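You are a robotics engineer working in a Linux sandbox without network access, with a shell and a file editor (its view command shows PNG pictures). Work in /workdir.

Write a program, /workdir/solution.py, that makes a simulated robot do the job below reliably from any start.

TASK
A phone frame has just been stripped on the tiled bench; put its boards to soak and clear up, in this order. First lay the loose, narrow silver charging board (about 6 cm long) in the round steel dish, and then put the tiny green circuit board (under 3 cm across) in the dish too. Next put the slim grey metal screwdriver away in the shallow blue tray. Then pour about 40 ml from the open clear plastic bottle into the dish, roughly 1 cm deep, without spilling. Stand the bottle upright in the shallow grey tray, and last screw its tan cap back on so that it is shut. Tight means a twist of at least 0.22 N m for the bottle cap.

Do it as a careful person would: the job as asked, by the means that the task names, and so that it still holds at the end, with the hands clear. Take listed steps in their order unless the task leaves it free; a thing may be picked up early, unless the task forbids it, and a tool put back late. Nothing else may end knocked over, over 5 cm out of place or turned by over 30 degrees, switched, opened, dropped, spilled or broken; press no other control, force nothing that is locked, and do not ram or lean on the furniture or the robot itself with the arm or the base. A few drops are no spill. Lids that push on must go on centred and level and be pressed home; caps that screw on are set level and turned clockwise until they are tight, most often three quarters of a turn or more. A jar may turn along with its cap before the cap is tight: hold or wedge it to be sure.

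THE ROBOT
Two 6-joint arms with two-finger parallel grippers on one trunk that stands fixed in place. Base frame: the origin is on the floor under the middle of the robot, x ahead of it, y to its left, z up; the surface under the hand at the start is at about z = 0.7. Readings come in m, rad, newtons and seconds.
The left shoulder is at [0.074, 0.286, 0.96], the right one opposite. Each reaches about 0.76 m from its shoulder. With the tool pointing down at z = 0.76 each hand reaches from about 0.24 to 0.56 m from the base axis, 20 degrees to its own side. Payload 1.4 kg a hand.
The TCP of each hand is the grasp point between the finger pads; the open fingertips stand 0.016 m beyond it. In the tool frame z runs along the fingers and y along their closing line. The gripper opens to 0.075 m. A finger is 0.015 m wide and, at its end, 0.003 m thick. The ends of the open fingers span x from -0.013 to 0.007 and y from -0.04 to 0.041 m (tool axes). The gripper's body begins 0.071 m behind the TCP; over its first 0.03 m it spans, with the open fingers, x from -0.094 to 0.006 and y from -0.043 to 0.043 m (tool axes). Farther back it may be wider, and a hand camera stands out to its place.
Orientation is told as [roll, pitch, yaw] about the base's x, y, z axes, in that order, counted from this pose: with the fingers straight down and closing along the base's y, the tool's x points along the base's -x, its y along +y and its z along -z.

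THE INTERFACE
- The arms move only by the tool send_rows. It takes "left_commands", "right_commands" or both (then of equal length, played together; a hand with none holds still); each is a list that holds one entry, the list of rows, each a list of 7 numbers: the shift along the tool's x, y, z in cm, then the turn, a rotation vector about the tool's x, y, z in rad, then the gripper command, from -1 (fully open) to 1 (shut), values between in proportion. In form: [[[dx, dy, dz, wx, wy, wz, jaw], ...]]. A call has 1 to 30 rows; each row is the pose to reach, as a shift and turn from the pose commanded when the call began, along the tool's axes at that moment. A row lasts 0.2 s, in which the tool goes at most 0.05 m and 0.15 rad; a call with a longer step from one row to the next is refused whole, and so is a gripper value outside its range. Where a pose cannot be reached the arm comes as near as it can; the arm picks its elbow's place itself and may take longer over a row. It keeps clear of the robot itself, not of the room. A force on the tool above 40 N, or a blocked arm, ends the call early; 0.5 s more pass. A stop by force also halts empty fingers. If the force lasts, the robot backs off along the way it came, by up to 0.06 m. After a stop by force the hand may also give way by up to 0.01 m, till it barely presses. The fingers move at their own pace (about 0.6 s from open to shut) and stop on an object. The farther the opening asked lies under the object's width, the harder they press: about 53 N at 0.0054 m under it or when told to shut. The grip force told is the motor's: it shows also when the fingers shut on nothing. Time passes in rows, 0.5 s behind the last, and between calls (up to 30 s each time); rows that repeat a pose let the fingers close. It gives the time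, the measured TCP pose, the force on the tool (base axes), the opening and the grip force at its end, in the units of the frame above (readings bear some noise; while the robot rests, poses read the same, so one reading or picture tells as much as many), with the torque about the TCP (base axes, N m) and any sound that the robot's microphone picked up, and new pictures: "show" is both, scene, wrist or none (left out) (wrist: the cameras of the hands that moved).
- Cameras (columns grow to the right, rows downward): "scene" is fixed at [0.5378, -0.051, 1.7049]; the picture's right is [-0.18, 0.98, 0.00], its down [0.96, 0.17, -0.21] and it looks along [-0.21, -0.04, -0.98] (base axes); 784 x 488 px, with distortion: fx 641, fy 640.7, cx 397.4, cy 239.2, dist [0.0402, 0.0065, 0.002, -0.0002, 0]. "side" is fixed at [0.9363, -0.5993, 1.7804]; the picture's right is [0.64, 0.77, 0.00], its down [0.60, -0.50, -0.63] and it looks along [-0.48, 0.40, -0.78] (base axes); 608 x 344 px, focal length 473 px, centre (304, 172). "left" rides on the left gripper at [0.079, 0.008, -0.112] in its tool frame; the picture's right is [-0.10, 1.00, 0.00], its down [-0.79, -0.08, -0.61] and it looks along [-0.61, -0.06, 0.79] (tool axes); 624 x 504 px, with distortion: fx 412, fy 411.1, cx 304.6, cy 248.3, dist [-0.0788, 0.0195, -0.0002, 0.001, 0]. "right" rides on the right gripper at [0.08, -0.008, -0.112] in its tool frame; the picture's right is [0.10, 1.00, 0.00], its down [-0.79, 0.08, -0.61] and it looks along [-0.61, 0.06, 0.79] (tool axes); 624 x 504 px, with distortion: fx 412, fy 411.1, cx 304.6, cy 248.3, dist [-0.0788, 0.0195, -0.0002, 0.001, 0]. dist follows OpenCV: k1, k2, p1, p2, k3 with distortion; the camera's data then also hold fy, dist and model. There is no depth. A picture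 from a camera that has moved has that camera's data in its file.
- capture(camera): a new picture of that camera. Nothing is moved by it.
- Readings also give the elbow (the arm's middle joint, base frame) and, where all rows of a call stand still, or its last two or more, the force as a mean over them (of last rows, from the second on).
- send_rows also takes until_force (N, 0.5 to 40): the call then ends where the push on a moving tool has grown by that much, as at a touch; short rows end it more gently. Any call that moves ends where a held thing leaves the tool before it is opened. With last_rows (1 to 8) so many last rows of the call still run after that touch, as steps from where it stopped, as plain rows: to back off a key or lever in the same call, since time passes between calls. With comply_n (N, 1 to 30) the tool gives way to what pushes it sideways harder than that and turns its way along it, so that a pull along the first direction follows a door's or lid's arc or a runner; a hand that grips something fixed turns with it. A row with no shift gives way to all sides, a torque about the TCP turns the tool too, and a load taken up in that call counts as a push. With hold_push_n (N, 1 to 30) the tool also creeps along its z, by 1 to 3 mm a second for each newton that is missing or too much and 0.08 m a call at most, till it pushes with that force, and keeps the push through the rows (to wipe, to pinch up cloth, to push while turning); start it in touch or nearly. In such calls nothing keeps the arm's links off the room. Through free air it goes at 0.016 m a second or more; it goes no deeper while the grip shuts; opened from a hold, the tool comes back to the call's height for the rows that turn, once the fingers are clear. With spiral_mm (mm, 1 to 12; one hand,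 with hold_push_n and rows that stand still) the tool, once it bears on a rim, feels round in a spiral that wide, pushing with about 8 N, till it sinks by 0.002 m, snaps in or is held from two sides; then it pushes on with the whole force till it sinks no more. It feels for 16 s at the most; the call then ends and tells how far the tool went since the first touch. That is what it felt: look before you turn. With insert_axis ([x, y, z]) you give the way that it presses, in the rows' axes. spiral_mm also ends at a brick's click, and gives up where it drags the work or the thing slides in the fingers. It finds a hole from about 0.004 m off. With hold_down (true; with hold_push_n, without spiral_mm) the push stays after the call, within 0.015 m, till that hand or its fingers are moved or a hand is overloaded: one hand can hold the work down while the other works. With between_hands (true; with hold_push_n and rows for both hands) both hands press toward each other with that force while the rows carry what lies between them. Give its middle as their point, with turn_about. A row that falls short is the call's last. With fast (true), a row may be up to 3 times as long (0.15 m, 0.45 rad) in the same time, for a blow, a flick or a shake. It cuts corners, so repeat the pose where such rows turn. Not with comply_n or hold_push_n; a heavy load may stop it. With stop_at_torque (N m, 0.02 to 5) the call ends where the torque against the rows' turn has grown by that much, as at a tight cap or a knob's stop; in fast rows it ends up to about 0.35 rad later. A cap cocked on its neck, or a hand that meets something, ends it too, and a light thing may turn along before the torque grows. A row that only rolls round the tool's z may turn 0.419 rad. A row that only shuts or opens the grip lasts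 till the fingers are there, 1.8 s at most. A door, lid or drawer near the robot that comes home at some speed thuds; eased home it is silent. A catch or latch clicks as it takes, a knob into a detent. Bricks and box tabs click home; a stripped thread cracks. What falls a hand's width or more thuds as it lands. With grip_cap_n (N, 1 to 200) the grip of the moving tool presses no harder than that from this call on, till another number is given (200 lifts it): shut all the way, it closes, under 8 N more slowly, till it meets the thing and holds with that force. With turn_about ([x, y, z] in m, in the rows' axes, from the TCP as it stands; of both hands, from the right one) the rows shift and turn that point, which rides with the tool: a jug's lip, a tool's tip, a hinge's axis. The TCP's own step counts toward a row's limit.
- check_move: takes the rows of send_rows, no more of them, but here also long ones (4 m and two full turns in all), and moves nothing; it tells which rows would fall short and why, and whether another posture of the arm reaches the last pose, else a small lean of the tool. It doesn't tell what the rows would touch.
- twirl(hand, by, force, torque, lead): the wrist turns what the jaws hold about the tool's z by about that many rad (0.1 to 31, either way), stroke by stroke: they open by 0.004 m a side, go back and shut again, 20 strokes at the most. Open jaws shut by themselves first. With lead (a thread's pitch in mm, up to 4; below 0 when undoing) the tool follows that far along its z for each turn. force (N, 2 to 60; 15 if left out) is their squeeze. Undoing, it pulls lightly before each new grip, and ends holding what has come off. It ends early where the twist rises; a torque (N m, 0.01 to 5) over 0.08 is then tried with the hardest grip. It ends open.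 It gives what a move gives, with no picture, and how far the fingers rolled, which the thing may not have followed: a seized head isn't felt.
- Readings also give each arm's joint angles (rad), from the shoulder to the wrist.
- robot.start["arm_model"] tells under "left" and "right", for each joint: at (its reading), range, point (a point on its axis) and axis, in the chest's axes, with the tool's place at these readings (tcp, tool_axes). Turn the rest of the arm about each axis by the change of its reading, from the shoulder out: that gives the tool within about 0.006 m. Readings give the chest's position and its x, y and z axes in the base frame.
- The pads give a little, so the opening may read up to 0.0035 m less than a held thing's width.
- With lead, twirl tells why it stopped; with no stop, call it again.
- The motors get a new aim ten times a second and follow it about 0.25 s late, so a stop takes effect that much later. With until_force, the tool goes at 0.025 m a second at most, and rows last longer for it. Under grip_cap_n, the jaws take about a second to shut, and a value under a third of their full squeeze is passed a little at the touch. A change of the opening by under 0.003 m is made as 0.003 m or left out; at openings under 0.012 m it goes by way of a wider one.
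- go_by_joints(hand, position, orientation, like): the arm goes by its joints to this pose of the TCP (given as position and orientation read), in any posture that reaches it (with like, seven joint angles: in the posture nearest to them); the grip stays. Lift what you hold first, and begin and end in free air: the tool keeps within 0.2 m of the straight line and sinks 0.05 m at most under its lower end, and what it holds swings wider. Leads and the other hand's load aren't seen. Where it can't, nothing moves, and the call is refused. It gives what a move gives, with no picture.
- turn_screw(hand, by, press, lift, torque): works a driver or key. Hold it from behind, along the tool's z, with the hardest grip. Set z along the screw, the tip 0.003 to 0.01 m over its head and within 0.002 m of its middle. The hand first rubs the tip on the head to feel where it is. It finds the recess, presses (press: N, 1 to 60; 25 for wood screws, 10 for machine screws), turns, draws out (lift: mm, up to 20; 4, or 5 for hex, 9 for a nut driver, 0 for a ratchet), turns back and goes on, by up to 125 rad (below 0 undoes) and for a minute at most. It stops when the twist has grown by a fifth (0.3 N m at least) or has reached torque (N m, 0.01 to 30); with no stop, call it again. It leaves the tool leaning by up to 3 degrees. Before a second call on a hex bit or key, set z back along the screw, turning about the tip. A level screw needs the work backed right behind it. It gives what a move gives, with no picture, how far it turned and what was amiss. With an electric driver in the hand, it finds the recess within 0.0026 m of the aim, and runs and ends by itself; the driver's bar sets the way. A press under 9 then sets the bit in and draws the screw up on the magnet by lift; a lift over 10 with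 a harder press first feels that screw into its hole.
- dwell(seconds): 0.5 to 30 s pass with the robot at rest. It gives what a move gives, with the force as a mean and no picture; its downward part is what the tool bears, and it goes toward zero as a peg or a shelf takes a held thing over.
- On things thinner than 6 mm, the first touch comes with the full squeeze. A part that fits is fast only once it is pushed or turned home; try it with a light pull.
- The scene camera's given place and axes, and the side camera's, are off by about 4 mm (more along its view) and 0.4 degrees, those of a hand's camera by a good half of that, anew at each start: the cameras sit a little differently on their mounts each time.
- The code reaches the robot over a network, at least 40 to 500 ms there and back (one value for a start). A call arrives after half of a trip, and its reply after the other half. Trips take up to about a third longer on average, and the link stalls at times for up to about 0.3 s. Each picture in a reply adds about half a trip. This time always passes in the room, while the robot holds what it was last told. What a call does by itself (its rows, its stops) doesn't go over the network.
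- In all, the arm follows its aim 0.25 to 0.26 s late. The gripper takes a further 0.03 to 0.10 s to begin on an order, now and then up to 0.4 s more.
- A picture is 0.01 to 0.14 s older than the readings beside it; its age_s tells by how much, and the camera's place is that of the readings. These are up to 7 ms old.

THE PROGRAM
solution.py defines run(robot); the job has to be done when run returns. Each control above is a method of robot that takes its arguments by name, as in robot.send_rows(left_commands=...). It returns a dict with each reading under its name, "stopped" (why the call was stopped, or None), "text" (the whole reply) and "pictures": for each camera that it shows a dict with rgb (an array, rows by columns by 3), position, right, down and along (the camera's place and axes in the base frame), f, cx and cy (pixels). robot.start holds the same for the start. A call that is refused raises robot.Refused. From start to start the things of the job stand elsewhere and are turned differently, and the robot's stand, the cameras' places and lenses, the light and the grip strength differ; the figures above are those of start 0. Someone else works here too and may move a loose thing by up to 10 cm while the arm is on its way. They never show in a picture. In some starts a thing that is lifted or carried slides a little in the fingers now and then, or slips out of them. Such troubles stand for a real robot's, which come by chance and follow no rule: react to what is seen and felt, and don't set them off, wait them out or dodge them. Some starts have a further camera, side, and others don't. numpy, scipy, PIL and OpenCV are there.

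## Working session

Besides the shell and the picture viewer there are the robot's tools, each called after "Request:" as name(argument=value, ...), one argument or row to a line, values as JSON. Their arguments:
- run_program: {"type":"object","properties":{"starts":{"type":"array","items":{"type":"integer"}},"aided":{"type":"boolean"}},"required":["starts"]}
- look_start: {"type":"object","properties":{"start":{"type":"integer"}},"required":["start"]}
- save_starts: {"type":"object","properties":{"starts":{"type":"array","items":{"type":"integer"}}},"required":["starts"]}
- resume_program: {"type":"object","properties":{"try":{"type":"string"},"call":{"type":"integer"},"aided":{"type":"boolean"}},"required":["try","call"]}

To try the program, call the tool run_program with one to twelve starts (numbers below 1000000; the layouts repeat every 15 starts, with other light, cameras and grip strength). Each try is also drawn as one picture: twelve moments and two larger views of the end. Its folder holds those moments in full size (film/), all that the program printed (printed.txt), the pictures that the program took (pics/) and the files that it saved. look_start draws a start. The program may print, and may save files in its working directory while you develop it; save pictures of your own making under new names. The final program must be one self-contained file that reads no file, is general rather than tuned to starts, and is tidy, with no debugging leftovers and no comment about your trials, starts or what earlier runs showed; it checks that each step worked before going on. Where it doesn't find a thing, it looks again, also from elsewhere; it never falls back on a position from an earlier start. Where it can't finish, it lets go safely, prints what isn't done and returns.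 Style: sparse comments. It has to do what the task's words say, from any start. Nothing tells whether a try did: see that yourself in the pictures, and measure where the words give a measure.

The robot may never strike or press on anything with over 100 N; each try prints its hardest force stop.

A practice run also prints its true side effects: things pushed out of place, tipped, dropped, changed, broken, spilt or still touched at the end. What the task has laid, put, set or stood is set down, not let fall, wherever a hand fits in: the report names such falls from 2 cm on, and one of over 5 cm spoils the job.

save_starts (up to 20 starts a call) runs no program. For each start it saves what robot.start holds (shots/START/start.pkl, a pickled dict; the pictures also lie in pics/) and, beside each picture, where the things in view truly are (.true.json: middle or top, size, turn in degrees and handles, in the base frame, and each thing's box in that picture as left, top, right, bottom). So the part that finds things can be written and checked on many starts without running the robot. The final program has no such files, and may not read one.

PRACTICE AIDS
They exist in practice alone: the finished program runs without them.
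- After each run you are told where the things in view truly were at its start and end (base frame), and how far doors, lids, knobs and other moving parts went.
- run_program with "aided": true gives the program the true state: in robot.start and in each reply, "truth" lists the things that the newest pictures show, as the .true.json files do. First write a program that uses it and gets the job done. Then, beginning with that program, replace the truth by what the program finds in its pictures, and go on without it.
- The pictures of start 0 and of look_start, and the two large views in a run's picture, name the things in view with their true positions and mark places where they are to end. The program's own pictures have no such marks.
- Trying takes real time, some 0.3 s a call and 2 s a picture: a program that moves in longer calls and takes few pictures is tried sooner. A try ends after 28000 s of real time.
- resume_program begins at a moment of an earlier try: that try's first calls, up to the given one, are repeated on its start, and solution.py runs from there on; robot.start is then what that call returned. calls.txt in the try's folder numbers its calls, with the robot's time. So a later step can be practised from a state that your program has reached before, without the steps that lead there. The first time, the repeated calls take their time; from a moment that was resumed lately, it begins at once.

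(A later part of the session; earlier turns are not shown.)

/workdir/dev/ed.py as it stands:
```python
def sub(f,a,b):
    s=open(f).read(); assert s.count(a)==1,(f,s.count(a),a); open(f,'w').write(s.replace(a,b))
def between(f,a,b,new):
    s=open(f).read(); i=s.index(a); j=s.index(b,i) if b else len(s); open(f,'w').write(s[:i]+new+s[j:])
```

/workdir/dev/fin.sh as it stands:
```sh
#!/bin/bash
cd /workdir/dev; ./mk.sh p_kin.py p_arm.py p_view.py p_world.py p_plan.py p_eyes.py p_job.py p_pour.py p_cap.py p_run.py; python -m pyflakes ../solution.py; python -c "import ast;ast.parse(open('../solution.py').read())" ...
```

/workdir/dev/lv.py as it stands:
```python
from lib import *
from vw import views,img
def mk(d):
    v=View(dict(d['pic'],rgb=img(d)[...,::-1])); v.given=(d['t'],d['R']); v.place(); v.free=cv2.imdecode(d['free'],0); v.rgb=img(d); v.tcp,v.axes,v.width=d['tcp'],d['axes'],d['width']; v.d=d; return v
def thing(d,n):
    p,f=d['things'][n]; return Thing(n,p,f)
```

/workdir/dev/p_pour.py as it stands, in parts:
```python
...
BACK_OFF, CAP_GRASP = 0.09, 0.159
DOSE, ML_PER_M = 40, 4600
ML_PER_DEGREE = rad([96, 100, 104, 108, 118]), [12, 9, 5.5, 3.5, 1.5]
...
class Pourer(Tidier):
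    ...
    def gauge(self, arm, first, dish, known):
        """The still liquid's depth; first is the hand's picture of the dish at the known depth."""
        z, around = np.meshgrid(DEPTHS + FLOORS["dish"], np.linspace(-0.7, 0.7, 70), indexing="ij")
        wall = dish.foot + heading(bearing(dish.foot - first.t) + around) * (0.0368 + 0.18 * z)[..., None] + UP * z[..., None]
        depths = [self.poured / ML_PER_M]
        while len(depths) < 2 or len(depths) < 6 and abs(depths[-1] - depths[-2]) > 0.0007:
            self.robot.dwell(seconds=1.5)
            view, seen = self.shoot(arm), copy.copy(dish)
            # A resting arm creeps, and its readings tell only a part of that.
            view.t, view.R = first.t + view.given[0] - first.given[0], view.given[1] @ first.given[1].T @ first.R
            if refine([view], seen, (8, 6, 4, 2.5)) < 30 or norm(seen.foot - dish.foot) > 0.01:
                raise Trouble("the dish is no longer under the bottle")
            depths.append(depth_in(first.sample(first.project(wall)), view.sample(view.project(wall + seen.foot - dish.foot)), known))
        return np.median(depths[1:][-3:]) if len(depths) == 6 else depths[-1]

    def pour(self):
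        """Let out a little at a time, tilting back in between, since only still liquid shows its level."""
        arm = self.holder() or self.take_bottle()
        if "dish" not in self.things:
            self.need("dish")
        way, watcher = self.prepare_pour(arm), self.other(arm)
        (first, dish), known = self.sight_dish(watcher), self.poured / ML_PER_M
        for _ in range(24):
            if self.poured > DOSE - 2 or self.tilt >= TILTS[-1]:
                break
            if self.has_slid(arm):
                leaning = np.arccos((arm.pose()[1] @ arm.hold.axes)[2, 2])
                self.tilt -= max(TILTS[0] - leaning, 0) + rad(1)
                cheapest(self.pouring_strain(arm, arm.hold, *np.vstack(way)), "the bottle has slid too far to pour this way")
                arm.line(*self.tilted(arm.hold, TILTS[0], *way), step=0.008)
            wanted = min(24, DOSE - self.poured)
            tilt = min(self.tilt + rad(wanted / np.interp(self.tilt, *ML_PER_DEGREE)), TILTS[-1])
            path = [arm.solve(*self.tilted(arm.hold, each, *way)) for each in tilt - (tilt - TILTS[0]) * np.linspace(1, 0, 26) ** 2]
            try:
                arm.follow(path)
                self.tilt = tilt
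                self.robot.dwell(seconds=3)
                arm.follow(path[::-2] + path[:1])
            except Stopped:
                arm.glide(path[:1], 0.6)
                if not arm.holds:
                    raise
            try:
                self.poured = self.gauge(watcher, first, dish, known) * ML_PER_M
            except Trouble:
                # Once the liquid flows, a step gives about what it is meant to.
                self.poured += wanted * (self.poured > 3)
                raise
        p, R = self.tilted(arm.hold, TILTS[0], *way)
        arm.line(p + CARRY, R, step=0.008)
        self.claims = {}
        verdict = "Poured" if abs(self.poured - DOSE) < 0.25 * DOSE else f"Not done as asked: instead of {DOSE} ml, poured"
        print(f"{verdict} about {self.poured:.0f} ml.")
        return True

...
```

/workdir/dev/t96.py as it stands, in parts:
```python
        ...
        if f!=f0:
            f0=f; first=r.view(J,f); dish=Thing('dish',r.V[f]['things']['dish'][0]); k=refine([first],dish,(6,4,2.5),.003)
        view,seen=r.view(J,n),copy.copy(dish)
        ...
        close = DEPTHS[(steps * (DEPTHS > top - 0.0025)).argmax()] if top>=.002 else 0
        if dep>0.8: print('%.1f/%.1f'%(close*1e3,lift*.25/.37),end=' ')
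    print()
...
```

```bash
cd /workdir/dev; OMP_NUM_THREADS=1 timeout 300 python t92.py 060_start259 061_start259 062_start1017 062_start1014 060_start1009; OMP_NUM_THREADS=1 timeout 300 python t94.py 060_start259 170 176 184 192 194; cat rp.py
```

```text
060_start1009 [66] 4.4:4.5/5.5(-0.50/+0.00) 4.5:4.5/5.5(-0.50/+0.00) 7.7:7.7/9.0(-0.50/+0.25) 7.5:7.5/8.8(-0.50/+0.25) 8.6:8.6/9.7(-0.50/+0.00) 8.6:8.6/9.5(-0.50/+0.00) 
/060_start259 [21] 1.4:0.0/0.0(-0.75/-1.25) 1.2:0.0/0.0(-0.75/-2.00) 6.7:6.1/5.4(-0.75/-1.00) 6.9:0.6/1.1(-0.75/-0.25) 8.4:2.1/1.4(-0.75/-1.25) 8.6:2.4/1.1(-0.75/-1.50) 
/061_start259 [31] 4.7:3.1/5.6(-0.75/+2.00) 7.3:5.9/9.1(-0.50/+2.25) 7.1:5.7/9.4(-0.75/+2.00) 7.8:6.4/10.1(-0.50/+2.25) 7.8:6.4/9.8(-0.50/+2.25) 8.6:7.2/10.3(-0.50/+2.25) 8.7:7.3/10.6(-0.50/+2.25) 
062_start1014 [22] 4.7:4.7/3.4(+1.25/+0.75) 4.3:4.1/2.7(+0.00/+0.75) 8.0:3.6/3.3(+1.00/+0.75) 8.0:3.6/3.1(+1.25/+0.75) 8.6:3.6/3.3(+0.00/+0.75) 
062_start1017 [57] 1.3:2.1/2.5(-0.25/+0.25) 5.3:6.0/6.5(-0.25/+0.25) 5.4:6.2/6.7(-0.25/+0.25) 7.8:8.4/9.1(-0.25/+0.25) 7.8:8.4/9.1(-0.25/+0.25) 8.2:8.7/9.3(-0.25/+0.25) 8.4:8.9/9.7(-0.25/+0.25) 
170 rough 0.0 depth 0.0 steps [-5 -7 -7 -3 -1  0  0  0 -2 -3 -4 -2  2  3  2  0]
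176 rough 0.0 depth 0.0 steps [-4 -6 -2  2  0 -5 -4  1  5  2 -2 -5 -3  0  1  0]
184 rough 9.5 depth 2.1 steps [35 49 48 35 19  9  4  1  0  0 -1 -3 -2  0  1  1]
192 rough 12.8 depth 3.6 steps [ 7 21 40 49 42 26 12  5  2  0 -1  0  2  0 -1  0]
194 rough 12.8 depth 3.6 steps [ 2 22 42 51 44 28 12  1 -1  1  3  2 -1 -5 -5 -3]
from lv import *
import glob
class End(Exception): pass
class Replay:
    class Refused(Exception): pass
    def __init__(s,run):
        s.dir=d=glob.glob(f'/workdir/runs/{run}*')[0]; s.C=pickle.load(open(d+'/calls.pkl','rb')); s.V={v['n']:v for v in pickle.load(open(d+'/views.pkl','rb'))}
        s.start=pickle.load(open(d+'/start.pkl','rb')) if os.path.exists(d+'/start.pkl') else load(int(d.split('start')[1])); s.n=0; s.stop=10**9
    def __getattr__(s,name):
        def f(**k):
            if s.n>=min(len(s.C),s.stop): raise End()
            n,kk,o=s.C[s.n]; s.n+=1
            assert n==name,(s.n,n,name)
            if n=='capture': v=s.V[s.n]; o=dict(o,pictures={kk['camera']:dict(v['pic'],rgb=img(v)[...,::-1].copy())})
            return o
        return f
    def view(s,J,n):
        d=s.V[n]; pic=dict(d['pic'],rgb=img(d)[...,::-1].copy())
        if d['tag']=='scene':
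            v=View(pic); v.noise[:]=J.scene.noise if J.scene else 0; v.place()
        else:
            a=J.arms[d['tag']=='right']; a.q=None; a.play=0.; a.read(s.start)
            for nm,k,o in s.C[:n]:
                if nm=='send_rows' and a.hand+'_commands' in k: a.read(o)
            v=HandView(pic,a)
        v.rgb=img(d); v.d=d; return v
```

View /tmp/a.png

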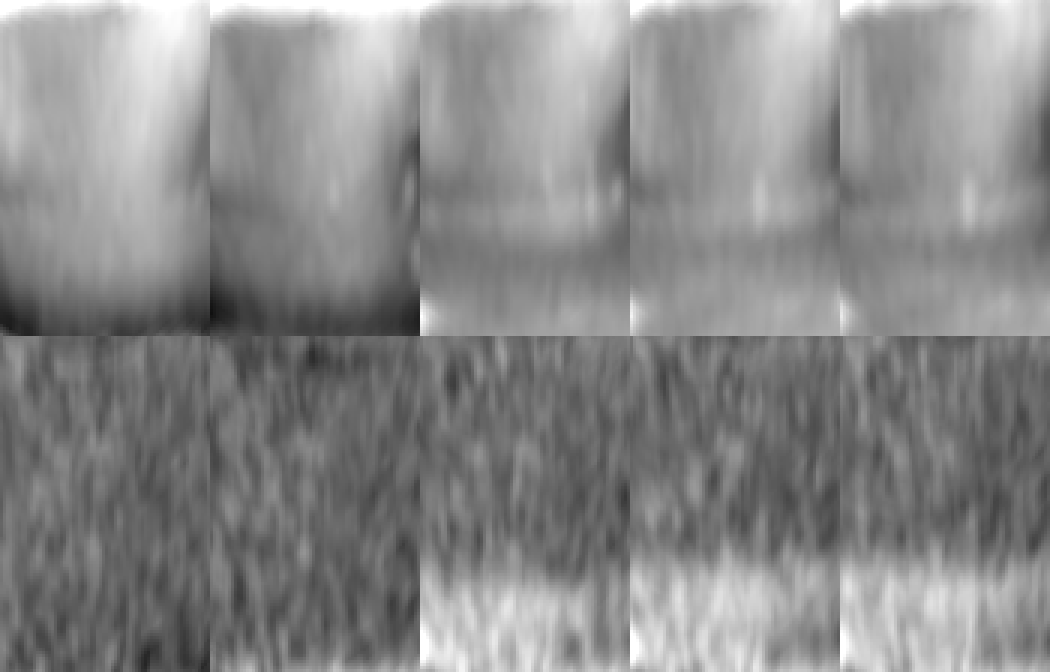

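```bash
cd /workdir/dev; sed -i "s/f0=f; first=r.view(J,f); dish=Thing('dish',r.V\[f\]\['things'\]\['dish'\]\[0\]); k=refine(\[first\],dish,(6,4,2.5),.003)/f0=f; first=r.view(J,f); first.t,first.R=r.V[f]['t'],r.V[f]['R']; dish=Thing('dish',r.V[f]['things']['dish'][0]); k=refine([first],dish,(6,4,2.5),.003); print('[%d]'%k,end=' ')/" t96.py; sed -i "s/print('%.1f\/%.1f'%(close\*1e3,lift\*.25\/.37),end=' ')/print('%.1f:%.1f\/%.1f'%(dep,close*1e3,lift*.25\/.37),end=' ')/" t96.py; grep -n "things" y5*.py | head; OMP_NUM_THREADS=1 timeout 550 python t96.py 060 061 062 063
```

```text
24:    wrapm('look_across', lambda o, v: say(r, 'across', miss(r, J.things['bottle'])))
060_start1006 [57] 2.5:3.8/2.7 2.5:3.8/2.7 8.8:9.0/10.1 8.8:9.0/10.1 
060_start1007 [65] 2.7:3.3/2.0 2.7:3.3/2.0 6.8:7.0/7.4 6.9:7.0/7.4 7.7:8.0/8.1 7.9:8.0/8.1 8.4:8.5/8.8 
060_start1009 [66] 4.4:5.5/5.4 4.5:5.5/5.4 7.7:8.8/9.5 7.5:8.5/9.5 8.6:9.2/10.1 8.6:9.2/10.1 
/060_start241 [66] 3.4:4.2/2.7 3.2:4.2/2.7 6.2:6.5/6.1 6.4:6.5/6.1 6.8:7.0/7.4 7.3:7.5/7.4 7.7:8.2/8.1 7.8:8.8/8.8 8.0:8.5/8.8 8.2:9.0/9.5 8.6:9.2/9.5 
/060_start259 [67] 1.4:2.3/2.0 1.2:2.3/2.0 6.7:7.8/8.1 6.9:7.8/8.1 8.4:9.2/10.1 8.6:9.2/10.1 
061_start1006 [64] 6.0:6.5/6.1 5.8:6.5/6.1 8.4:9.2/10.1 8.4:9.0/10.1 
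061_start1007 [62] 6.4:7.5/6.1 6.7:7.8/6.1 8.5:9.5/8.8 8.5:9.8/8.8 
061_start1009 [64] 2.9:3.5/2.7 3.1:3.3/2.7 6.8:6.8/6.8 6.8:6.8/6.8 7.9:8.0/8.1 7.7:8.0/8.1 8.6:8.8/9.5 8.8:8.8/9.5 
/061_start241 [65] 1.4:2.3/2.0 1.4:2.3/2.0 1.6:2.5/2.0 6.0:6.8/6.8 6.0:6.8/6.8 8.0:8.5/8.8 8.2:8.5/8.8 8.0:8.8/9.5 8.4:9.2/9.5 
/061_start259 [67] 4.2:5.0/6.1 4.7:5.2/6.8 7.3:8.2/8.8 7.1:8.5/8.1 7.8:9.5/9.5 7.8:9.0/9.5 8.6:9.8/10.1 8.7:9.8/10.1 
/061_start267 [59] 8.6:8.8/8.8 8.6:8.8/8.8 
062_start1011 [63] 1.3:2.3/2.0 1.4:2.0/2.0 6.2:6.5/7.4 6.4:6.8/7.4 6.0:6.5/8.1 7.3:7.5/9.5 7.3:7.5/9.5 7.9:8.2/9.5 8.4:9.0/10.1 
062_start1012 [63] 2.9:3.8/3.4 2.9:3.5/3.4 4.9:6.0/4.7 4.7:5.8/4.7 6.4:7.0/7.4 6.3:7.2/7.4 7.1:8.2/8.1 7.1:8.2/7.4 8.2:9.0/9.5 8.2:9.0/9.5 8.2:9.2/10.1 8.6:9.5/10.1 
062_start1013 [68] 2.5:3.8/3.4 2.5:3.5/3.4 6.5:8.0/7.4 6.5:7.8/7.4 9.1:9.5/10.1 9.3:9.5/10.1 
062_start1014 [66] 4.7:5.2/5.4 4.3:5.2/4.7 8.0:8.8/8.8 8.0:8.8/9.5 8.6:9.2/10.1 
062_start1015 [67] 1.4:4.2/3.4 1.4:4.2/3.4 [64] 2.8:0.0/1.4 2.8:0.0/0.7 10.7:11.2/4.7 10.7:11.2/4.7 
062_start1017 [55] 1.4:2.0/1.4 1.3:2.3/1.4 5.3:6.0/6.1 5.4:6.2/6.1 7.8:8.5/9.5 7.8:8.5/9.5 8.2:9.0/9.5 8.4:9.0/9.5 
062_start1018 [61] 1.4:0.0/0.0 1.4:0.0/0.0 2.0:0.0/0.0 1.4:0.0/0.0 4.9:3.5/8.1 5.1:3.5/8.1 5.6:4.5/9.5 7.9:6.8/14.9 7.6:6.8/15.5 8.6:7.8/15.5 8.6:7.5/15.5 
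062_start1019 [63] 3.6:4.2/4.1 3.8:4.2/4.1 7.3:7.8/7.4 7.3:7.8/7.4 7.8:8.5/8.1 8.4:8.8/8.8 
063_start1020 [64] 6.2:6.2/6.1 6.0:6.2/6.1 8.6:8.5/8.8 8.6:8.5/8.8 
063_start1021 [65] 4.9:5.0/4.7 4.9:5.0/4.7 9.0:8.8/9.5 9.0:8.8/9.5 
063_start1022 [68] 3.1:3.5/2.0 2.0:0.0/2.0 2.9:3.3/2.0 3.1:3.5/2.0 6.1:0.0/6.1 6.2:6.2/6.1 8.4:8.0/8.8 8.2:8.0/8.8 8.4:8.2/8.8 
063_start1023 [67] 2.5:2.8/1.4 2.3:2.8/1.4 7.1:7.5/6.8 7.3:7.5/6.8 8.8:8.8/8.8 8.8:8.8/8.8 
063_start1024 [66] 2.2:2.3/2.0 2.2:2.3/2.0 2.9:2.3/12.8 10.6:10.2/11.5 10.8:10.5/11.5 
063_start1025 [65] 4.2:4.5/3.4 4.9:5.5/3.4 4.0:4.5/3.4 4.2:4.2/3.4 4.5:5.0/3.4 4.2:4.8/3.4 5.8:6.2/4.7 5.6:6.0/4.7 8.5:9.0/8.1 7.8:8.0/7.4 9.1:9.0/9.5 9.3:9.2/9.5 
063_start1031 [64] 2.5:2.8/2.0 3.1:3.5/2.0 7.3:7.2/7.4 7.1:7.2/6.8 7.9:7.8/8.1 7.7:7.8/7.4 8.0:8.0/8.1 8.2:8.2/8.1 8.6:8.5/8.8 
```

```bash
cd /workdir/dev; python - <<'E'
from ed import *
f='p_pour.py'
sub(f,'depths = [self.poured / ML_PER_M]','depths = [known]')
sub(f,'wanted = min(24, DOSE - self.poured)','wanted = min(19 if self.poured < 8 else 12, DOSE - self.poured)')
sub(f,'for _ in range(24):\n            if self.poured','for _ in range(30):\n            if self.poured')
sub(f,'DOSE, ML_PER_M = 40, 4600','DOSE, ML_PER_M = 40, 4500')
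E
cat p_cap.py p_run.py; cat t93.py
```

```text
CAP_OPENING, TORQUE = 0.045, 0.4
# The cap's way onto the neck: outward and up from the mouth (mm), tilt (degrees), and mm a row.
HOOK = [(-4, 8, 27, 20), (-4, 8, 27, 20), (-4, -3, 27, 2), (5, -3, 27, 1), (5, -8, 0, 1), (0, -13, 0, 2)]


class Capper(Pourer):
    """Runs the cap on with one hand, and tightens it while the other hand holds the bottle."""

    def places(self, arm, name, home):
        if home != "bottle":
            return super().places(arm, name, home)
        feet = self.things[home].foot[None]
        return feet + UP * (LIP[2] + 0.008), bearing(feet - arm.base), np.zeros(1), self.capping_strain(arm, feet)

    def on_axis(self, arm, point, roll, grasp=np.zeros(3)):
        """The tool's pose that puts the grasp, a point in its own frame, there."""
        R = tool_axes(bearing(point - arm.base) + roll)
        return point - R @ grasp, R

    def sight_cap(self, arm):
        """Picture the held cap over the bottle, and note where it sits in the fingers."""
        view = self.shoot(arm)
        foot = view.tcp + view.axes @ arm.hold.foot
        cap = Thing("cap", foot * [1, 1, 0], foot[2])
        if refine([view], cap, (12, 8, 4, 2.5), 0.002) >= 18:
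            arm.hold.foot = (cap.foot - view.tcp) @ view.axes * [1, 0, 1]
        return view

    def seat_cap(self, arm):
        """Line the cap up by two views at right angles, hook its tilted rim over the neck, and level it."""
        mouth, views = self.things["bottle"].foot + UP * LIP[2], []
        self.go(arm, *self.on_axis(arm, mouth + UP * 0.025, ROLLS[2], arm.hold.foot))
        mouth = self.look_at_bottle([self.sight_cap(arm)], 0.03) + UP * LIP[2]
        for roll in (ROLLS[2], ROLLS[0]):
            arm.line(*self.on_axis(arm, mouth + UP * 0.008, roll, arm.hold.foot))
            views.append(self.sight_cap(arm))
        mouth, grasp = self.look_at_bottle(views, 0.01) + UP * LIP[2], arm.hold.foot
        yaw, aim = bearing(mouth - arm.base), mouth + self.random.normal(size=3) * [1, 1, 0] * min(self.misses["neck"], 3) * 0.0006
        for out, up, tilt, step in HOOK:
            R = turn_about(heading(yaw - np.pi / 2), rad(tilt)) @ tool_axes(yaw + ROLLS[0])
            arm.line(aim + (heading(yaw) * out + UP * up) / 1000 - R @ grasp, R, step / 1000, 0.035, grasp)
        if arm.pose()[0][2] - grasp[2] > mouth[2] - 0.008:
            self.misses["neck"] += 1
            raise Trouble("the cap does not go over the neck")
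        return mouth

    def twist(self, arm, centre, first, last, grasp=np.zeros(3), step=0.08, **options):
        rolls = np.linspace(first, last, int(abs(last - first) / step) + 2)[1:]
        arm.follow([arm.solve(*self.on_axis(arm, centre, roll, grasp)) for roll in rolls], **options)

    def leave_cap(self, arm):
        arm.follow([arm.q] * 4)
        arm.grip(CAP_OPENING)
        p, R = arm.pose()
        arm.line(p + HOVER, R, step=0.008)

    def close(self):
        """Put the cap on and run it down its thread."""
        if not self.holder():
            if "cap" in self.finished:
                return True
            self.survey()
        if arm := self.fetch("cap", "bottle"):
            self.finished.discard("cap")
            mouth = self.seat_cap(arm)
            self.finished.add("cap")
            arm.follow([arm.q] * 4, push=8)
            (p, R), grasp = arm.pose(), arm.hold.foot
            self.twist(arm, p + R @ grasp, ROLLS[0], ROLLS[-1], grasp, push=8)
            if arm.pose()[0][2] - grasp[2] > mouth[2] - 0.012:
                self.twist(arm, p + R @ grasp, ROLLS[-1], ROLLS[0], grasp, push=3)
                raise Trouble("the cap does not run down its thread")
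            arm.hold = None
            self.leave_cap(arm)
            return True

    def choose_hands(self, foot):
        """The arm that turns the cap with its range of roll, and the pose in which the other one holds the bottle."""
        best, rolls, balls = (np.inf,), rad(np.arange(105, -106, -7.5)), hand_balls(CAP_OPENING)
        for arm in self.arms:
            other, top = self.other(arm), foot + UP * CAP_GRASP
            yaws = bearing(top - arm.base) + rolls
            free = np.isfinite(self.strain(arm, np.tile(top, (len(yaws), 1)), tool_axes(yaws), balls, ["bottle"]))
            hands = top + balls[:, :3] @ flip(tool_axes(yaws))
            yaw, lean, height = grid(bearing(foot - other.base) + rad(np.arange(-60, 61, 10)), rad([70, 75, 80]), [0.085, 0.095, 0.102])
            R = tool_axes(yaw, lean)
            p = foot + UP * height[:, None] - R[:, :, 2] * 0.01
            cost = self.strain(other, p, R, hand_balls(FULL_OPENING), ["bottle"], [0, -R[:, :, 2] * BACK_OFF])
            for k in np.flatnonzero(cost < np.inf):
                gaps = (self.distance_to(other, hands, [other.solve(p[k], R[k])]) - balls[:, 3]).min(1)
                clear = np.flatnonzero(free & (gaps > 0.01) & (abs(wrap(yaws - yaw[k])) < rad(56)))
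                stroke = max(np.split(clear, np.flatnonzero(np.diff(clear) > 1) + 1), key=len)
                if len(stroke) > 3 and (total := cost[k] + 8 / len(stroke) + 0.01 / gaps[stroke].mean()) < best[0]:
                    best = total, arm, rolls[stroke[[0, -1]]], p[k], R[k]
        return best

    def tighten(self):
        """One hand holds the bottle while the other turns the cap till it resists."""
        self.park(self.arms)
        self.things["bottle"].capped = True
        cost, *plan = self.choose_hands(self.things["bottle"].foot)
        cheapest(cost, "the hands cannot get at bottle and cap together")
        arm, (first, last), p, R = plan
        other, grasp, arm.jaw = self.other(arm), p - self.things["bottle"].foot, 1 - 2 * CAP_OPENING / FULL_OPENING
        self.go(arm, *self.on_axis(arm, self.things["bottle"].foot + UP * CAP_GRASP + HOVER, first))
        top = self.look_at_bottle([self.shoot(arm)], 0.03) + UP * CAP_GRASP
        arm.line(*self.on_axis(arm, top + HOVER / 2, first), step=0.008)
        arm.settle(*self.on_axis(arm, top + HOVER / 2, first))
        arm.line(*self.on_axis(arm, top, first), step=0.005)
        self.claims = {arm: []}
        self.clasp(other, self.things["bottle"].foot + grasp, R, just_seen=True)
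        tight = False
        for _ in range(int(rad(500) / (first - last))):
            arm.settle(*self.on_axis(arm, top, first))
            arm.grip(0, rows=4, grip_cap_n=200)
            if not 0.027 < arm.width < 0.035:
                break
            if tight := self.resists(arm, top, first, last):
                break
            arm.grip(CAP_OPENING)
            self.twist(arm, top, last, first)
            arm.check_free(*self.on_axis(arm, top, first))
        arm.grip(CAP_OPENING)
        self.unclasp(other)
        self.leave_cap(arm)
        self.claims = {}
        self.look_at_bottle([self.shoot(arm)], 0.01)
        return tight

    def resists(self, arm, top, roll, last):
        """Turn the gripped cap; it counts as tight when it stops the hand twice at nearly the same place."""
        stops = 0
        while roll > last:
            try:
                self.twist(arm, top, roll, last, stop_at_torque=TORQUE)
                return False
            except Stopped as stop:
                if "torque" not in str(stop):
                    raise
            begun, roll = roll, wrap(bearing(-arm.pose()[1][:, 0]) - bearing(top - arm.base))
            if stops and begun - roll < rad(20):
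                return True
            stops += 1


def run(robot):
    job = Capper(robot)
    steps = [("finding the things", job.calibrate),
             ("laying the charging board in the dish", job.stow, "charger", "dish"),
             ("putting the small board in the dish", job.stow, "chip", "dish"),
             ("putting the screwdriver in the blue tray", job.stow, "screwdriver", "blue tray"),
             ("pouring 40 ml into the dish", job.pour),
             ("standing the bottle in the grey tray", job.stand),
             ("screwing the cap on", job.close),
             ("tightening the cap", job.tighten)]
    try:
        while steps:
            job.persist(*steps[0][1:])
            steps.pop(0)
    except Trouble as trouble:
        print(f"Stopping: {trouble}. Not done: {'; '.join(step[0] for step in steps)}.")
        with contextlib.suppress(Trouble):
            job.put_back()
    with contextlib.suppress(Trouble):
        job.park(job.arms)
from t90 import *
for d in sorted(sum([glob.glob('/workdir/runs/%s*'%a) for a in sys.argv[1:]],[])):
    if not os.path.exists(d+'/views.pkl'): continue
    r,J,txt=setup(d); caps=[n for n,v in sorted(r.V.items()) if v.get('hold') and v['hold'][0]=='cap' and not v.get('label')]
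    for n in caps:
        if all(c[0]=='send_rows' for c in r.C[n:n+6]):
            v=r.V[n]; a=J.arms[v['tag']=='right']; a.q=None; out=[]; nxt=r.V[min(k for k in r.V if k>n)]; b=nxt['things']['bottle']; mouth=np.r_[b[0][:2],b[1]+.156]; g=nxt['hold'][1] if nxt.get('hold') and nxt['hold'][0]=='cap' else v['hold'][1]
            for i in range(n,n+6):
                a.read(r.C[i][2]); p,R=a.pose()
                if i>n+1: out.append('%+.0f F%.0f'%(((p+R@g)[2]-mouth[2])*1e3,a.value('contact_force')[2]))
            print(d[-13:],a.hand[0],n,'FAIL' if re.search(r'\[%d \d+s\] >>> .*neck'%(n+6),txt) else 'ok  ',' | '.join(out),'grasp',(g*1e3).round(1),'w %.1f'%(a.width*1e3),'reach %.2f'%norm((mouth-a.base)[:2]))
```

```bash
cd /workdir/dev; sed -i 's/wanted \* (self.poured > 3)/wanted * (self.poured > 5)/' p_pour.py; cat p_kin.py p_arm.py p_job.py
```

```text
"""Put two phone boards to soak, clear the screwdriver away, pour, and cap the bottle."""
import collections
import contextlib
import copy
import functools
import itertools

import cv2
import numpy as np
from scipy.ndimage import gaussian_filter1d, map_coordinates, median_filter
from scipy.spatial import KDTree
from scipy.spatial.transform import Rotation

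HANDS = ("left", "right")
JOINTS = [0, 1, 3, 4, 5, 6]
BENCH = 0.70
UP = np.array([0.0, 0.0, 1.0])
DOWN_POSE = np.diag([-1.0, 1.0, -1.0])
FULL_OPENING = 0.075
rad, norm = np.radians, np.linalg.norm


class Trouble(Exception):
    pass


class Stopped(Trouble):
    pass


def turn(v):
    v = np.asarray(v, float)
    return Rotation.from_rotvec(v.reshape(-1, 3)).as_matrix().reshape(v.shape[:-1] + (3, 3))


def turn_about(axis, angle):
    return turn(np.multiply.outer(np.asarray(angle, float), axis))


def rotvec(R):
    return Rotation.from_matrix(R.reshape(-1, 3, 3)).as_rotvec().reshape(R.shape[:-1])


def flip(R):
    return np.swapaxes(R, -1, -2)


def grid(*axes):
    return [values.ravel() for values in np.meshgrid(*axes, indexing="ij")]


def heading(angle):
    return np.stack([np.cos(angle), np.sin(angle), 0 * angle], -1)


def wrap(angle):
    return (angle + np.pi) % (2 * np.pi) - np.pi


def nearest_rotation(M):
    u, _, v = np.linalg.svd(M)
    return u @ v


def bearing(v):
    return np.arctan2(v[..., 1], v[..., 0])


def cheapest(cost, failure):
    if not np.isfinite(np.min(cost)):
        raise Trouble(failure)
    return np.argmin(cost)


def tool_axes(yaw, lean=0.0):
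    """Fingers down, closing across the heading yaw, tips leaning toward that heading."""
    return turn_about(UP, yaw) @ turn_about([0, -1.0, 0], lean) @ DOWN_POSE


class Chain:
    """Forward and closed-form inverse kinematics of one arm."""

    def __init__(self, start, hand):
        model = start["arm_model"][hand]
        C, origin = np.array(start["chest axes"]).T, np.array(start["chest position"])
        self.zero = np.array(model["at"])[JOINTS]
        self.limits = np.array(model["range"])[JOINTS]
        self.axes = np.array(model["axis"])[JOINTS] @ C.T
        self.axes /= norm(self.axes, axis=1)[:, None]
        self.points = np.array(model["point"])[JOINTS] @ C.T + origin
        self.tcp = C @ model["tcp"] + origin
        self.frame = nearest_rotation(C @ np.array(model["tool_axes"]).T)
        self.level = np.array([0, 0, np.pi / 2, 0, np.pi / 2, 0])
        p, R, A, P = self.forward(self.level)
        self.base, self.level_frame = P[0] * [1, 1, 0], R
        self.signs = np.sign([A[0, 2], 1, 1, 1, A[4, 2], A[5, 0]])
        wrist = np.array([P[4, 0], P[5, 1], P[5, 2]])
        self.wrist = R.T @ (wrist - p)
        self.shoulder = complex(P[1, 0] - P[0, 0], P[1, 2])
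        self.upper, self.fore = (complex(*(P[i + 1] - P[i])[::2]) for i in (1, 2))
        self.link = wrist[0] - P[3, 0]

    def forward(self, q):
        """Tool place and axes, joint axes and points on them, for any stack of joint angles."""
        turns = np.moveaxis(turn(self.axes * (q - self.zero)[..., None]), -3, 0)
        R, t, A, P = np.eye(3) + 0 * turns[0], 0, [], []
        for axis, point, r in zip(self.axes, self.points, turns):
            A.append(R @ axis)
            P.append(R @ point + t)
            R = R @ r
            t = P[-1] - R @ point
        return R @ self.tcp + t, R @ self.frame, np.stack(A, -2), np.stack(P, -2)

    def slack(self, q):
        return np.minimum(q - self.limits[:, 0], self.limits[:, 1] - q).min(-1)

    def inverse(self, p, R):
        """Joints for any stack of poses, and how far they stay from their limits (rad)."""
        w = p + R @ self.wrist - self.base
        swing = bearing(w)
        M = turn_about(UP, -swing) @ R @ self.level_frame.T
        pitch = np.arctan2(-M[..., 2, 0], M[..., 0, 0])
        side = np.arcsin(np.clip(M[..., 1, 0], -1, 1))
        roll = np.arctan2(-M[..., 1, 2], M[..., 1, 1])
        d = np.hypot(w[..., 0], w[..., 1]) + 1j * w[..., 2] - self.link * np.exp(-1j * pitch) - self.shoulder
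        a, b = abs(self.upper), abs(self.fore)
        cos = (abs(d) ** 2 - a * a - b * b) / (2 * a * b)
        bend = np.arccos(np.clip(cos, -1, 1))
        q2 = wrap(np.angle(self.upper) - np.angle(d) + np.angle(a + b * np.exp(-1j * bend)))
        q3 = bend + np.angle(self.fore) - np.angle(self.upper)
        q = np.stack([swing, q2, q3, wrap(pitch - q2 - q3), side, roll], -1) * self.signs + self.level
        return q, np.minimum(self.slack(q), np.where(cos < 1, bend - 0.3, 0.7 - cos))


class Arm(Chain):
    """An arm whose true joints differ from their readings, and whose joints stick."""

    WEIGHTS = np.triu(np.ones((6, 5)), -1) * [1.5, 1.0, 0.45, 0.4, 0.7] * 9.8
    STIFFNESS = np.array([80.0, 80, 80, 10, 10, 10])
    PLAY = rad(0.18)
    # Joint offsets, sag under load, twist of the camera's mount, shift of the base.
    USUAL_FAULTS = np.r_[np.zeros(6), rad([0, 0, 0.1, 0.65, 0.65, 0]), np.zeros(6)]
    FAULT_SPREAD = np.r_[rad([0.5, 0.8, 1, 3, 1.5, 2.5, 0.01, 0.04, 0.1, 0.3, 0.4, 0.2, 0.3, 0.3, 0.3]), [0.006] * 3]

    def __init__(self, robot, hand):
        super().__init__(robot.start, hand)
        self.robot, self.hand, self.faults = robot, hand, self.USUAL_FAULTS.copy()
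        self.offset, self.sag, self.twist, self.stray = np.split(self.faults, [6, 12, 15])
        self.push, self.play, self.jaw, self.q, self.hold = 0.0, 0.0, -1.0, None, None
        self.read(robot.start)
        self.aim = self.q.copy()
        (p, R, A, P), picture = self.forward(self.q), robot.start["pictures"][hand]
        self.home = np.cross(A, p - P).T
        self.eye = self.told_eye = R.T @ (picture["position"] - p)
        self.lens = nearest_rotation(R.T @ np.column_stack([picture["right"], picture["down"], picture["along"]]))

    def read(self, state):
        self.state = state
        R = Rotation.from_euler("xyz", self.value("orientation")).as_matrix() @ DOWN_POSE
        q, fine = self.value("joint angles")[JOINTS], self.inverse(self.value("position"), R)[0]
        q = (q + fine) / 2 if abs(fine - q).max() < 0.006 else q
        if self.q is not None:
            self.play = float(np.clip(self.play + (q[0] - self.q[0]) / self.PLAY, -1, 1))
        self.q = q

    def value(self, name):
        return np.array(self.state[f"{self.hand}_{name}"])

    @property
    def width(self):
        return float(self.value("grip_width"))

    @property
    def holds(self):
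        return bool(self.hold) and self.width > 0.004 and self.value("grasp_force") > 3

    def is_near(self, p, R):
        here, frame = self.pose()
        return norm(here - p) < 0.012 and norm(rotvec(frame @ R.T)) < 0.25

    def load(self, q):
        """Rough gravity torque on each joint."""
        p, R, A, P = self.forward(q)
        hand = (p + R @ [-0.03, 0, -0.09])[..., None, :]
        centres = np.concatenate([(P[..., 1:4, :] + P[..., 2:5, :]) / 2, P[..., 5:, :], hand], -2)
        return (A * np.cross(UP, self.WEIGHTS @ centres - self.WEIGHTS.sum(1)[:, None] * P)).sum(-1)

    def error(self, q, play=0.0):
        return self.offset + self.sag * self.load(q) - np.eye(6)[0] * self.PLAY * play

    @property
    def shift(self):
        """Readings are nearly right about position at the first pose, whatever the offsets."""
        return self.stray - self.home @ self.offset

    def pose(self, q=None):
        p, R = self.forward(self.q + self.error(self.q, self.play) if q is None else q + self.error(q))[:2]
        return p + self.shift, R

    def reach(self, p, R):
        """The readings at which the tool truly has these poses, and the room left to the limits."""
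        true, margin = self.inverse(p - self.shift, R)
        q = true - self.error(true - self.offset)
        return q, np.minimum(margin, self.slack(q))

    def solve(self, p, R):
        q, margin = self.reach(p, R)
        if margin < -0.03:
            raise Trouble(f"the {self.hand} arm cannot reach {np.round(p, 3)}")
        q[0] += self.PLAY * np.clip(self.play + (q[0] + self.PLAY * self.play - self.q[0]) / self.PLAY * 3, -1, 1)
        return np.clip(q, self.limits[:, 0] + 0.015, self.limits[:, 1] - 0.015)

    def friction(self, q):
        return rad([0.2, 0.14, 0.2, 0.28, 0.24, 0.26] + abs(self.load(q)) * [0, 0.055, 0.03, 0.03, 0, 0])

    def spring(self, q, push):
        """How far past q the soft joints are commanded to press down with this force."""
        p, _, A, P = self.forward(q)
        return np.cross(A, p - P) @ UP * -push / self.STIFFNESS

    def rows(self, aims):
        (p0, R0), (p, R) = self.forward(self.aim)[:2], self.forward(np.array(aims))[:2]
        return np.c_[(p - p0) @ R0 * 100, rotvec(R0.T @ R), np.full(len(p), self.jaw)].tolist()

    def is_hindered(self, path):
        return "other arm" in self.robot.check_move(**{self.hand + "_commands": [self.rows(path)]})["text"]

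    def send(self, rows, **options):
        try:
            self.read(self.robot.send_rows(**{self.hand + "_commands": [rows]}, **options))
        except self.robot.Refused as refusal:
            self.aim, self.push = self.q.copy(), 0.0
            raise Stopped(f"a move of the {self.hand} arm was refused: {refusal}") from None
        stop = self.state["stopped"] or "out of reach" in self.state["text"] and "out of reach"
        if stop:
            self.aim, self.push = self.q.copy(), 0.0
            raise Stopped(f"the {self.hand} arm was stopped: {stop}")

    def follow(self, path, push=0.0, **options):
        """Run through joint positions, commanding each joint ahead by its friction."""
        touch = push or self.push
        pushes = np.minimum(np.arange(1, len(path) + 1) / min(len(path), 4), 1) * (push - self.push) + self.push
        for first in range(0, len(path), 28):
            begin, last, aims, band = self.q, self.q.copy(), [], self.friction(self.q)
            lead = np.clip(self.aim - self.q - self.spring(self.q, self.push), -band, band)
            for q, force in zip(path[first:first + 28], pushes[first:]):
                moves = abs(q - last) > rad(0.06)
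                lead = np.where(moves, np.sign(q - last) * self.friction(q), lead)
                last = np.where(moves, q, last)
                aim = np.clip(q + lead + self.spring(q, force), self.limits[:, 0] + 0.005, self.limits[:, 1] - 0.005)
                aims.append(aim)
            # A stop on torque takes its axis from the first row.
            self.send([[0, 0, 0, 0, 0, 0.02, self.jaw]] * ("stop_at_torque" in options) + self.rows(aims + [aim]), **options)
            self.push, band, travel = force, self.friction(self.q), self.q - begin
            slid = (abs(travel) > rad(0.25)) & (travel * lead > 0)
            self.aim = aim if touch or self.hold else self.q + np.where(slid, lead, np.clip(aim - self.q, -band, band))

    def glide(self, corners, pace=1.0):
        """Go by joints through the corners, starting and ending gently."""
        fine = np.vstack([np.linspace(a, b, 20) for a, b in zip([self.q, *corners], corners)])
        p, R = self.forward(fine)[:2]
        steps = np.maximum(norm(np.diff(p, axis=0), axis=1) / 0.035, norm(rotvec(R[1:] @ flip(R[:-1])), axis=1) / 0.115)
        way = np.r_[0, np.cumsum(steps + 1e-9)] / pace
        speeds = np.minimum(np.arange(1, way[-1] + 4), np.arange(1, way[-1] + 4)[::-1]).clip(0, 3)
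        self.follow(np.column_stack([np.interp(speeds.cumsum() / speeds.sum() * way[-1], way, joint) for joint in fine.T]))

    def line(self, p, R, step=0.02, swing=0.1, about=np.zeros(3), **options):
        p0, R0 = self.pose()
        w, a, b = rotvec(R @ R0.T), p0 + R0 @ about, p + R @ about
        n = int(max(norm(p - p0) / step, norm(w) / swing)) + 1
        frames = [(f, turn(w * f) @ R0) for f in np.arange(1, n + 1) / n]
        self.follow([self.solve(a + (b - a) * f - M @ about, M) for f, M in frames], **options)

    def settle(self, p, R, tolerance=0.001, tries=4):
        for _ in range(tries):
            here, frame = self.pose()
            if norm(here - p) < tolerance and norm(rotvec(frame @ R.T)) < tolerance * 8:
                break
            self.line(p, R)
            if not self.hold:
                self.check_free(p, R)

    def check_free(self, p, R):
        if not self.is_near(p, R):
            raise Stopped(f"the {self.hand} arm is blocked")

    def land(self, p, R, push):
        """Come down till the fingertips touch, and only then press, since pressing in the air drifts sideways."""
        self.line(p + UP * 0.007, R, step=0.012)
        self.settle(p + UP * 0.007, R, 0.0015, 3)
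        self.line(p - UP * 0.002, R, step=0.002)
        if self.value("contact_force")[2] < 8:
            self.follow([self.solve(p - UP * 0.002, R)] * 4, push=push)

    def grip(self, width, rows=3, **options):
        self.jaw = float(np.clip(1 - 2 * width / FULL_OPENING, -1, 1))
        self.send([[0, 0, 0, 0, 0, 0, self.jaw]] * rows, **options)


# Spots to pinch a thing at are x, y, heading in degrees, width and cost. The chip is too thin for a leaning hand,
# and the fingers stop just under its width, since a harder pinch can shoot it away.
Grip = collections.namedtuple("Grip", "opening shut force leans spots")
LEANS = range(-32, 44, 4)
GRIPS = {"charger": Grip(0.034, 0, 25, LEANS, [(0, 0, 0, 0.016, 0)]),
         "chip": Grip(0.043, 0.0185, 200, [0], [(0.011, 0, angle, 0.0235, abs(angle + 7) / 20) for angle in (-13, -7, -1)]),
         "screwdriver": Grip(0.028, 0, 25, LEANS, [(-0.002, 0, 0, 0.008, 0)]),
         "cap": Grip(0.054, 0, 200, [0], [(0, 0, angle, 0.032, 0) for angle in range(0, 180, 20)])}
FLOORS = {"dish": 0.004, "blue tray": 0.002, "grey tray": 0.002}
CARRY = UP * 0.04


class Tidier(Eyes):
    """Carries small things to where they belong."""

    def places(self, arm, name, home):
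        """Foot, yaw, tilt and cost of each way to lay the thing in its home."""
        box = self.things[home]
        spots = [np.linspace(-0.03, 0.03, 3) * (home != "dish")] * 2
        x, y, yaw, tilt = grid(*map(np.unique, spots), rad(np.arange(0, 360, 10)), rad(range(-30, 31, 10) if name == "chip" else [0]))
        lift = FLOORS[home] + 0.0015 + (name == "chip") * (0.005 + 0.014 * abs(tilt))
        return box.carry(np.c_[x, y, lift]), yaw, tilt, 10 * np.hypot(x, y) + 2 * tilt ** 2

    def waysides(self, home):
        """Free spots between the arms, from which the one nearer to the home could take over."""
        x, y = grid(self.front + np.arange(0.05, 0.3, 0.02), np.arange(-0.2, 0.21, 0.02))
        feet = np.c_[x, y, 0 * x + BENCH]
        near, far = sorted((arm.base + UP * BENCH for arm in self.arms), key=lambda base: norm(base - self.things[home].foot))
        free = np.all([thing.distance(feet) > 0.04 for thing in self.things.values()], 0) & (norm(feet - far, axis=1) < 0.54)
        cost = np.where(free, 20 * abs(norm(feet - near, axis=1) - 0.36), np.inf)
        spot, yaw = grid(np.argsort(cost)[:40], rad(np.arange(0, 360, 20)))
        return feet[spot] + UP * 0.0015, yaw, 0 * yaw, cost[spot] + abs(np.sin(yaw - bearing(feet[spot] - near)))

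    def choose_place(self, arm, hold, width, feet, yaw, tilt, cost):
        p, R = hold.tool(feet, turn_about(UP, yaw) @ turn_about(hold.axes[1], tilt))
        balls = np.vstack([hand_balls(round(width + 0.009, 3)), hold.balls])
        lift = CARRY / 2 if hold.name == "cap" else CARRY
        cost = cost + self.strain(arm, p, R, balls, [hold.name], [0, lift / 2, lift])
        cost = cost + 0.1 * norm(arm.reach(p, R)[0] - arm.q, axis=1)
        return cost.min(), p[cost.argmin()], R[cost.argmin()]

    def choose_grip(self, thing, places):
        """The cost, arm, tool pose and width of the easiest pinch from which one of the places is in reach."""
        grip = GRIPS[thing.name]
        kind, half_turn, lean = grid(range(len(grip.spots)), [0, np.pi], rad(grip.leans))
        x, y, angle, width, extra = np.array(grip.spots, float)[kind].T
        R = tool_axes(thing.pose[2] + rad(angle) + half_turn, lean)
        p, best = thing.carry(np.c_[x, y, 0 * x]) - fingertips(R, lean), (np.inf,)
        # A fingertip that sinks beyond the bench's front catches on it.
        extra[p[:, 0] - abs(R[:, 0, 1]) * grip.opening / 2 < self.front + 0.005] = np.inf
        for arm, goals in zip(self.arms, places):
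            cost = self.strain(arm, p, R, hand_balls(grip.opening), [thing.name]) + 4 * lean ** 2 + extra
            cost += 0.3 * norm(arm.reach(p + HOVER, R)[0] - arm.q, axis=1)
            for k in np.argsort(cost):
                if cost[k] < best[0]:
                    total = cost[k] + self.choose_place(arm, Hold(thing, p[k], R[k]), width[k], *goals)[0]
                    best = (total, arm, p[k], R[k], width[k]) if total < best[0] else best
        return best

    def best_grip(self, thing, home):
        best = self.choose_grip(thing, [self.places(arm, thing.name, home) for arm in self.arms])
        if len(best) == 1:
            cost, *rest = self.choose_grip(thing, [self.waysides(home)] * 2)
            return cost + 5, *rest
        return best

    def drag(self, name, home):
        """Slide a thing that cannot be pinched where it lies to a better spot, under the closed fingertips."""
        thing, ways = self.things[name], []
        others = [other for other in self.things.values() if other is not thing]
        for shift in np.vstack([heading(rad(np.arange(0, 360, 30))) * length for length in (0.05, 0.1)]):
            swept = np.linspace(0, shift, 8)[:, None] + thing.carry(thing.shape.points)
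            gaps = np.min([other.distance(swept) for other in others], (0, 2))
            if gaps.min() >= min(gaps[0], 0.005) and swept[-1, :, 0].min() > self.front + 0.02:
                cost = min(self.best_grip(thing.shifted(shift), home)[0], 20) + 60 * norm(shift)
                ways.append((cost + 20 * norm(thing.foot + shift - self.things[home].foot) - 20 * gaps[-1], shift))
        yaw, lean = grid(rad(np.arange(0, 360, 15)), rad(LEANS))
        R = tool_axes(yaw, lean)
        p, costs = thing.foot + UP * thing.shape.top - fingertips(R, lean), [np.inf]
        for _, shift in sorted(ways, key=lambda way: way[0]):
            shifts = [0, HOVER, shift / 2, shift, shift + HOVER]
            costs = [self.strain(arm, p, R, hand_balls(0), [name], shifts) + lean ** 2 for arm in self.arms]
            if np.isfinite(costs).any():
                break
        side, k = divmod(cheapest(np.ravel(costs), f"no hand can get at the {name}"), len(p))
        arm, p, R = self.arms[side], p[k], R[k]
        arm.jaw = -0.2
        self.go(arm, p + HOVER, R)
        p = p - thing.foot + self.look(arm, name).foot
        arm.grip(0, grip_cap_n=15)
        arm.land(p, R, 3)
        p[2] = arm.pose()[0][2]
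        arm.line(p + shift, R, step=0.004, push=3)
        arm.line(p + shift + HOVER, R, step=0.006)

    def pick(self, name, home):
        """The arm that has picked the thing up; None if it had to be dragged first."""
        grip = GRIPS[name]
        for looks in range(5):
            _, *best = self.best_grip(self.things[name], home)
            if not best or name == "chip" and self.misses[name] > 2:
                self.misses[name] = 0
                return self.drag(name, home)
            arm, p, R, width = best
            if looks and arm.is_near(p + HOVER, R):
                break
            arm.jaw = 1 - 2 * grip.opening / FULL_OPENING
            self.go(arm, p + HOVER, R)
            self.look(arm, name)
        else:
            raise Trouble(f"the {name} does not hold still")
        arm.land(p, R, 3)
        arm.grip(grip.shut, rows=5, grip_cap_n=grip.force)
        if abs(arm.width - width) > 0.0035 or arm.value("grasp_force") < 6:
            self.doubts += [self.things[name]] * (name != "chip")
            self.misses[name] += 1
            raise Trouble(f"the {name} is not between the fingers")
        arm.hold = Hold(self.things.pop(name), p, R)
        self.lifted.add(name)
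        self.misses[name] = 0
        self.released.discard(name)
        arm.line(p + CARRY, R, step=0.006)
        return arm

    def fetch(self, name, home):
        """The arm that holds the thing and reaches its home; None if it has only been brought nearer."""
        arm = self.holder()
        if not arm:
            self.find(name)
            arm = self.pick(name, home)
        if not arm or np.isfinite(self.choose_place(arm, arm.hold, arm.width, *self.places(arm, name, home))[0]):
            return arm
        cost, p, R = self.choose_place(arm, arm.hold, arm.width, *self.waysides(home))
        cheapest(cost, f"there is no place in reach for the {name}")
        self.go(arm, p + CARRY, R)
        self.set_down(arm, p, R)

    def put(self, arm, home):
        for looks in range(5):
            cost, p, R = self.choose_place(arm, arm.hold, arm.width, *self.places(arm, arm.hold.name, home))
            cheapest(cost, f"the {home} is out of reach")
            if looks and arm.is_near(p + CARRY, R):
                return self.set_down(arm, p, R)
            self.go(arm, p + CARRY, R)
            self.look(arm, home)
        raise Trouble(f"the {home} does not hold still")

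    def set_down(self, arm, p, R):
        arm.settle(p + UP * 0.032, R, 0.0015, 3)
        arm.line(p, R, step=0.005)
        arm.grip(max(arm.width + 0.012, 0.019))
        arm.hold = None
        arm.line(p + HOVER, R, step=0.008)

    def holder(self):
        return next((arm for arm in self.arms if arm.hold), None)

    def recover(self):
        """After a mishap: let empty fingers open, and draw back from the bench and the bottle."""
        self.claims, busy = {}, [arm for arm in self.arms if arm not in self.parked]
        for arm in busy:
            if not arm.holds:
                arm.hold = None
                with contextlib.suppress(Trouble):
                    arm.grip(min(arm.width + 0.012, FULL_OPENING), grip_cap_n=200)
        for arm in busy:
            back = CARRY if arm.hold else -0.045 * arm.pose()[1][:, 2]
            for shift in (back, back, CARRY, [0.02, 0, 0], CARRY):
                (p, R), bottle = arm.pose(), self.things.get("bottle")
                if p[2] < BENCH + 0.045 or bottle and bottle.distance(p) < 0.035:
                    with contextlib.suppress(Trouble):
                        arm.line(p + shift, R, step=0.008)

    def put_back(self):
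        """Set down what is held where it was taken."""
        if arm := self.holder():
            p, R = arm.hold.tool(*arm.hold.taken)
            self.go(arm, p + UP * 0.015, R)
            arm.line(p, R, step=0.003)
            self.things[arm.hold.name], arm.hold = arm.hold.thing, None
            self.recover()

    def persist(self, step, *arguments, tries=20):
        """Repeat a step till it reports success."""
        for _ in range(tries):
            try:
                if step(*arguments):
                    return
            except (Trouble, LookupError, ValueError) as trouble:
                print(f"Trying again: {trouble}.")
                self.recover()
        raise Trouble("it would not work after several tries")

    def stow(self, name, home):
        """One try at getting the thing into its home; tells whether it is seen to lie there."""
        if not self.holder():
            self.need(home)
            if name not in self.lifted:
                self.before = self.interior(home)
            elif self.lies_in(name, home):
                self.finished.add(name)
                self.things.pop(name, None)
                return True
        if arm := self.fetch(name, home):
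            self.put(arm, home)
            self.released.add(name)

    def lies_in(self, name, home):
        """Two of three signs will do: it was let go there, something new shows there, it shows nowhere else."""
        change = self.interior(home) - self.before
        change = cv2.GaussianBlur(norm(change - np.median(change, (0, 1)), axis=2), (0, 0), 1.5)
        shows = (change > 0.12).sum() * 1e-6 > 0.25 * cv2.contourArea(np.float32(SHAPES[name].outline))
        return sum([name in self.released, shows, name not in self.things]) >= 2

    def interior(self, home):
        """The floor of a dish or tray in the last overhead picture, in cells of a millimetre."""
        box = self.things[home]
        half = box.shape.outline.max(0) - 0.01
        x, y = np.meshgrid(*(np.arange(-size, size, 0.001) for size in half))
        cells = self.latest.sample(self.latest.project(box.carry(np.dstack([x, y, 0 * x + 0.005]))))
        return cells * (bool(box.shape.period) | (np.hypot(x, y) < half[0]))[..., None]


def fingertips(R, lean):
    """The way from the TCP to where the leaning fingertips touch the bench."""
    return R[..., 0] * np.clip(0.02 * lean, -0.004, 0.004)[:, None] + R[..., 2] * 0.016
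```

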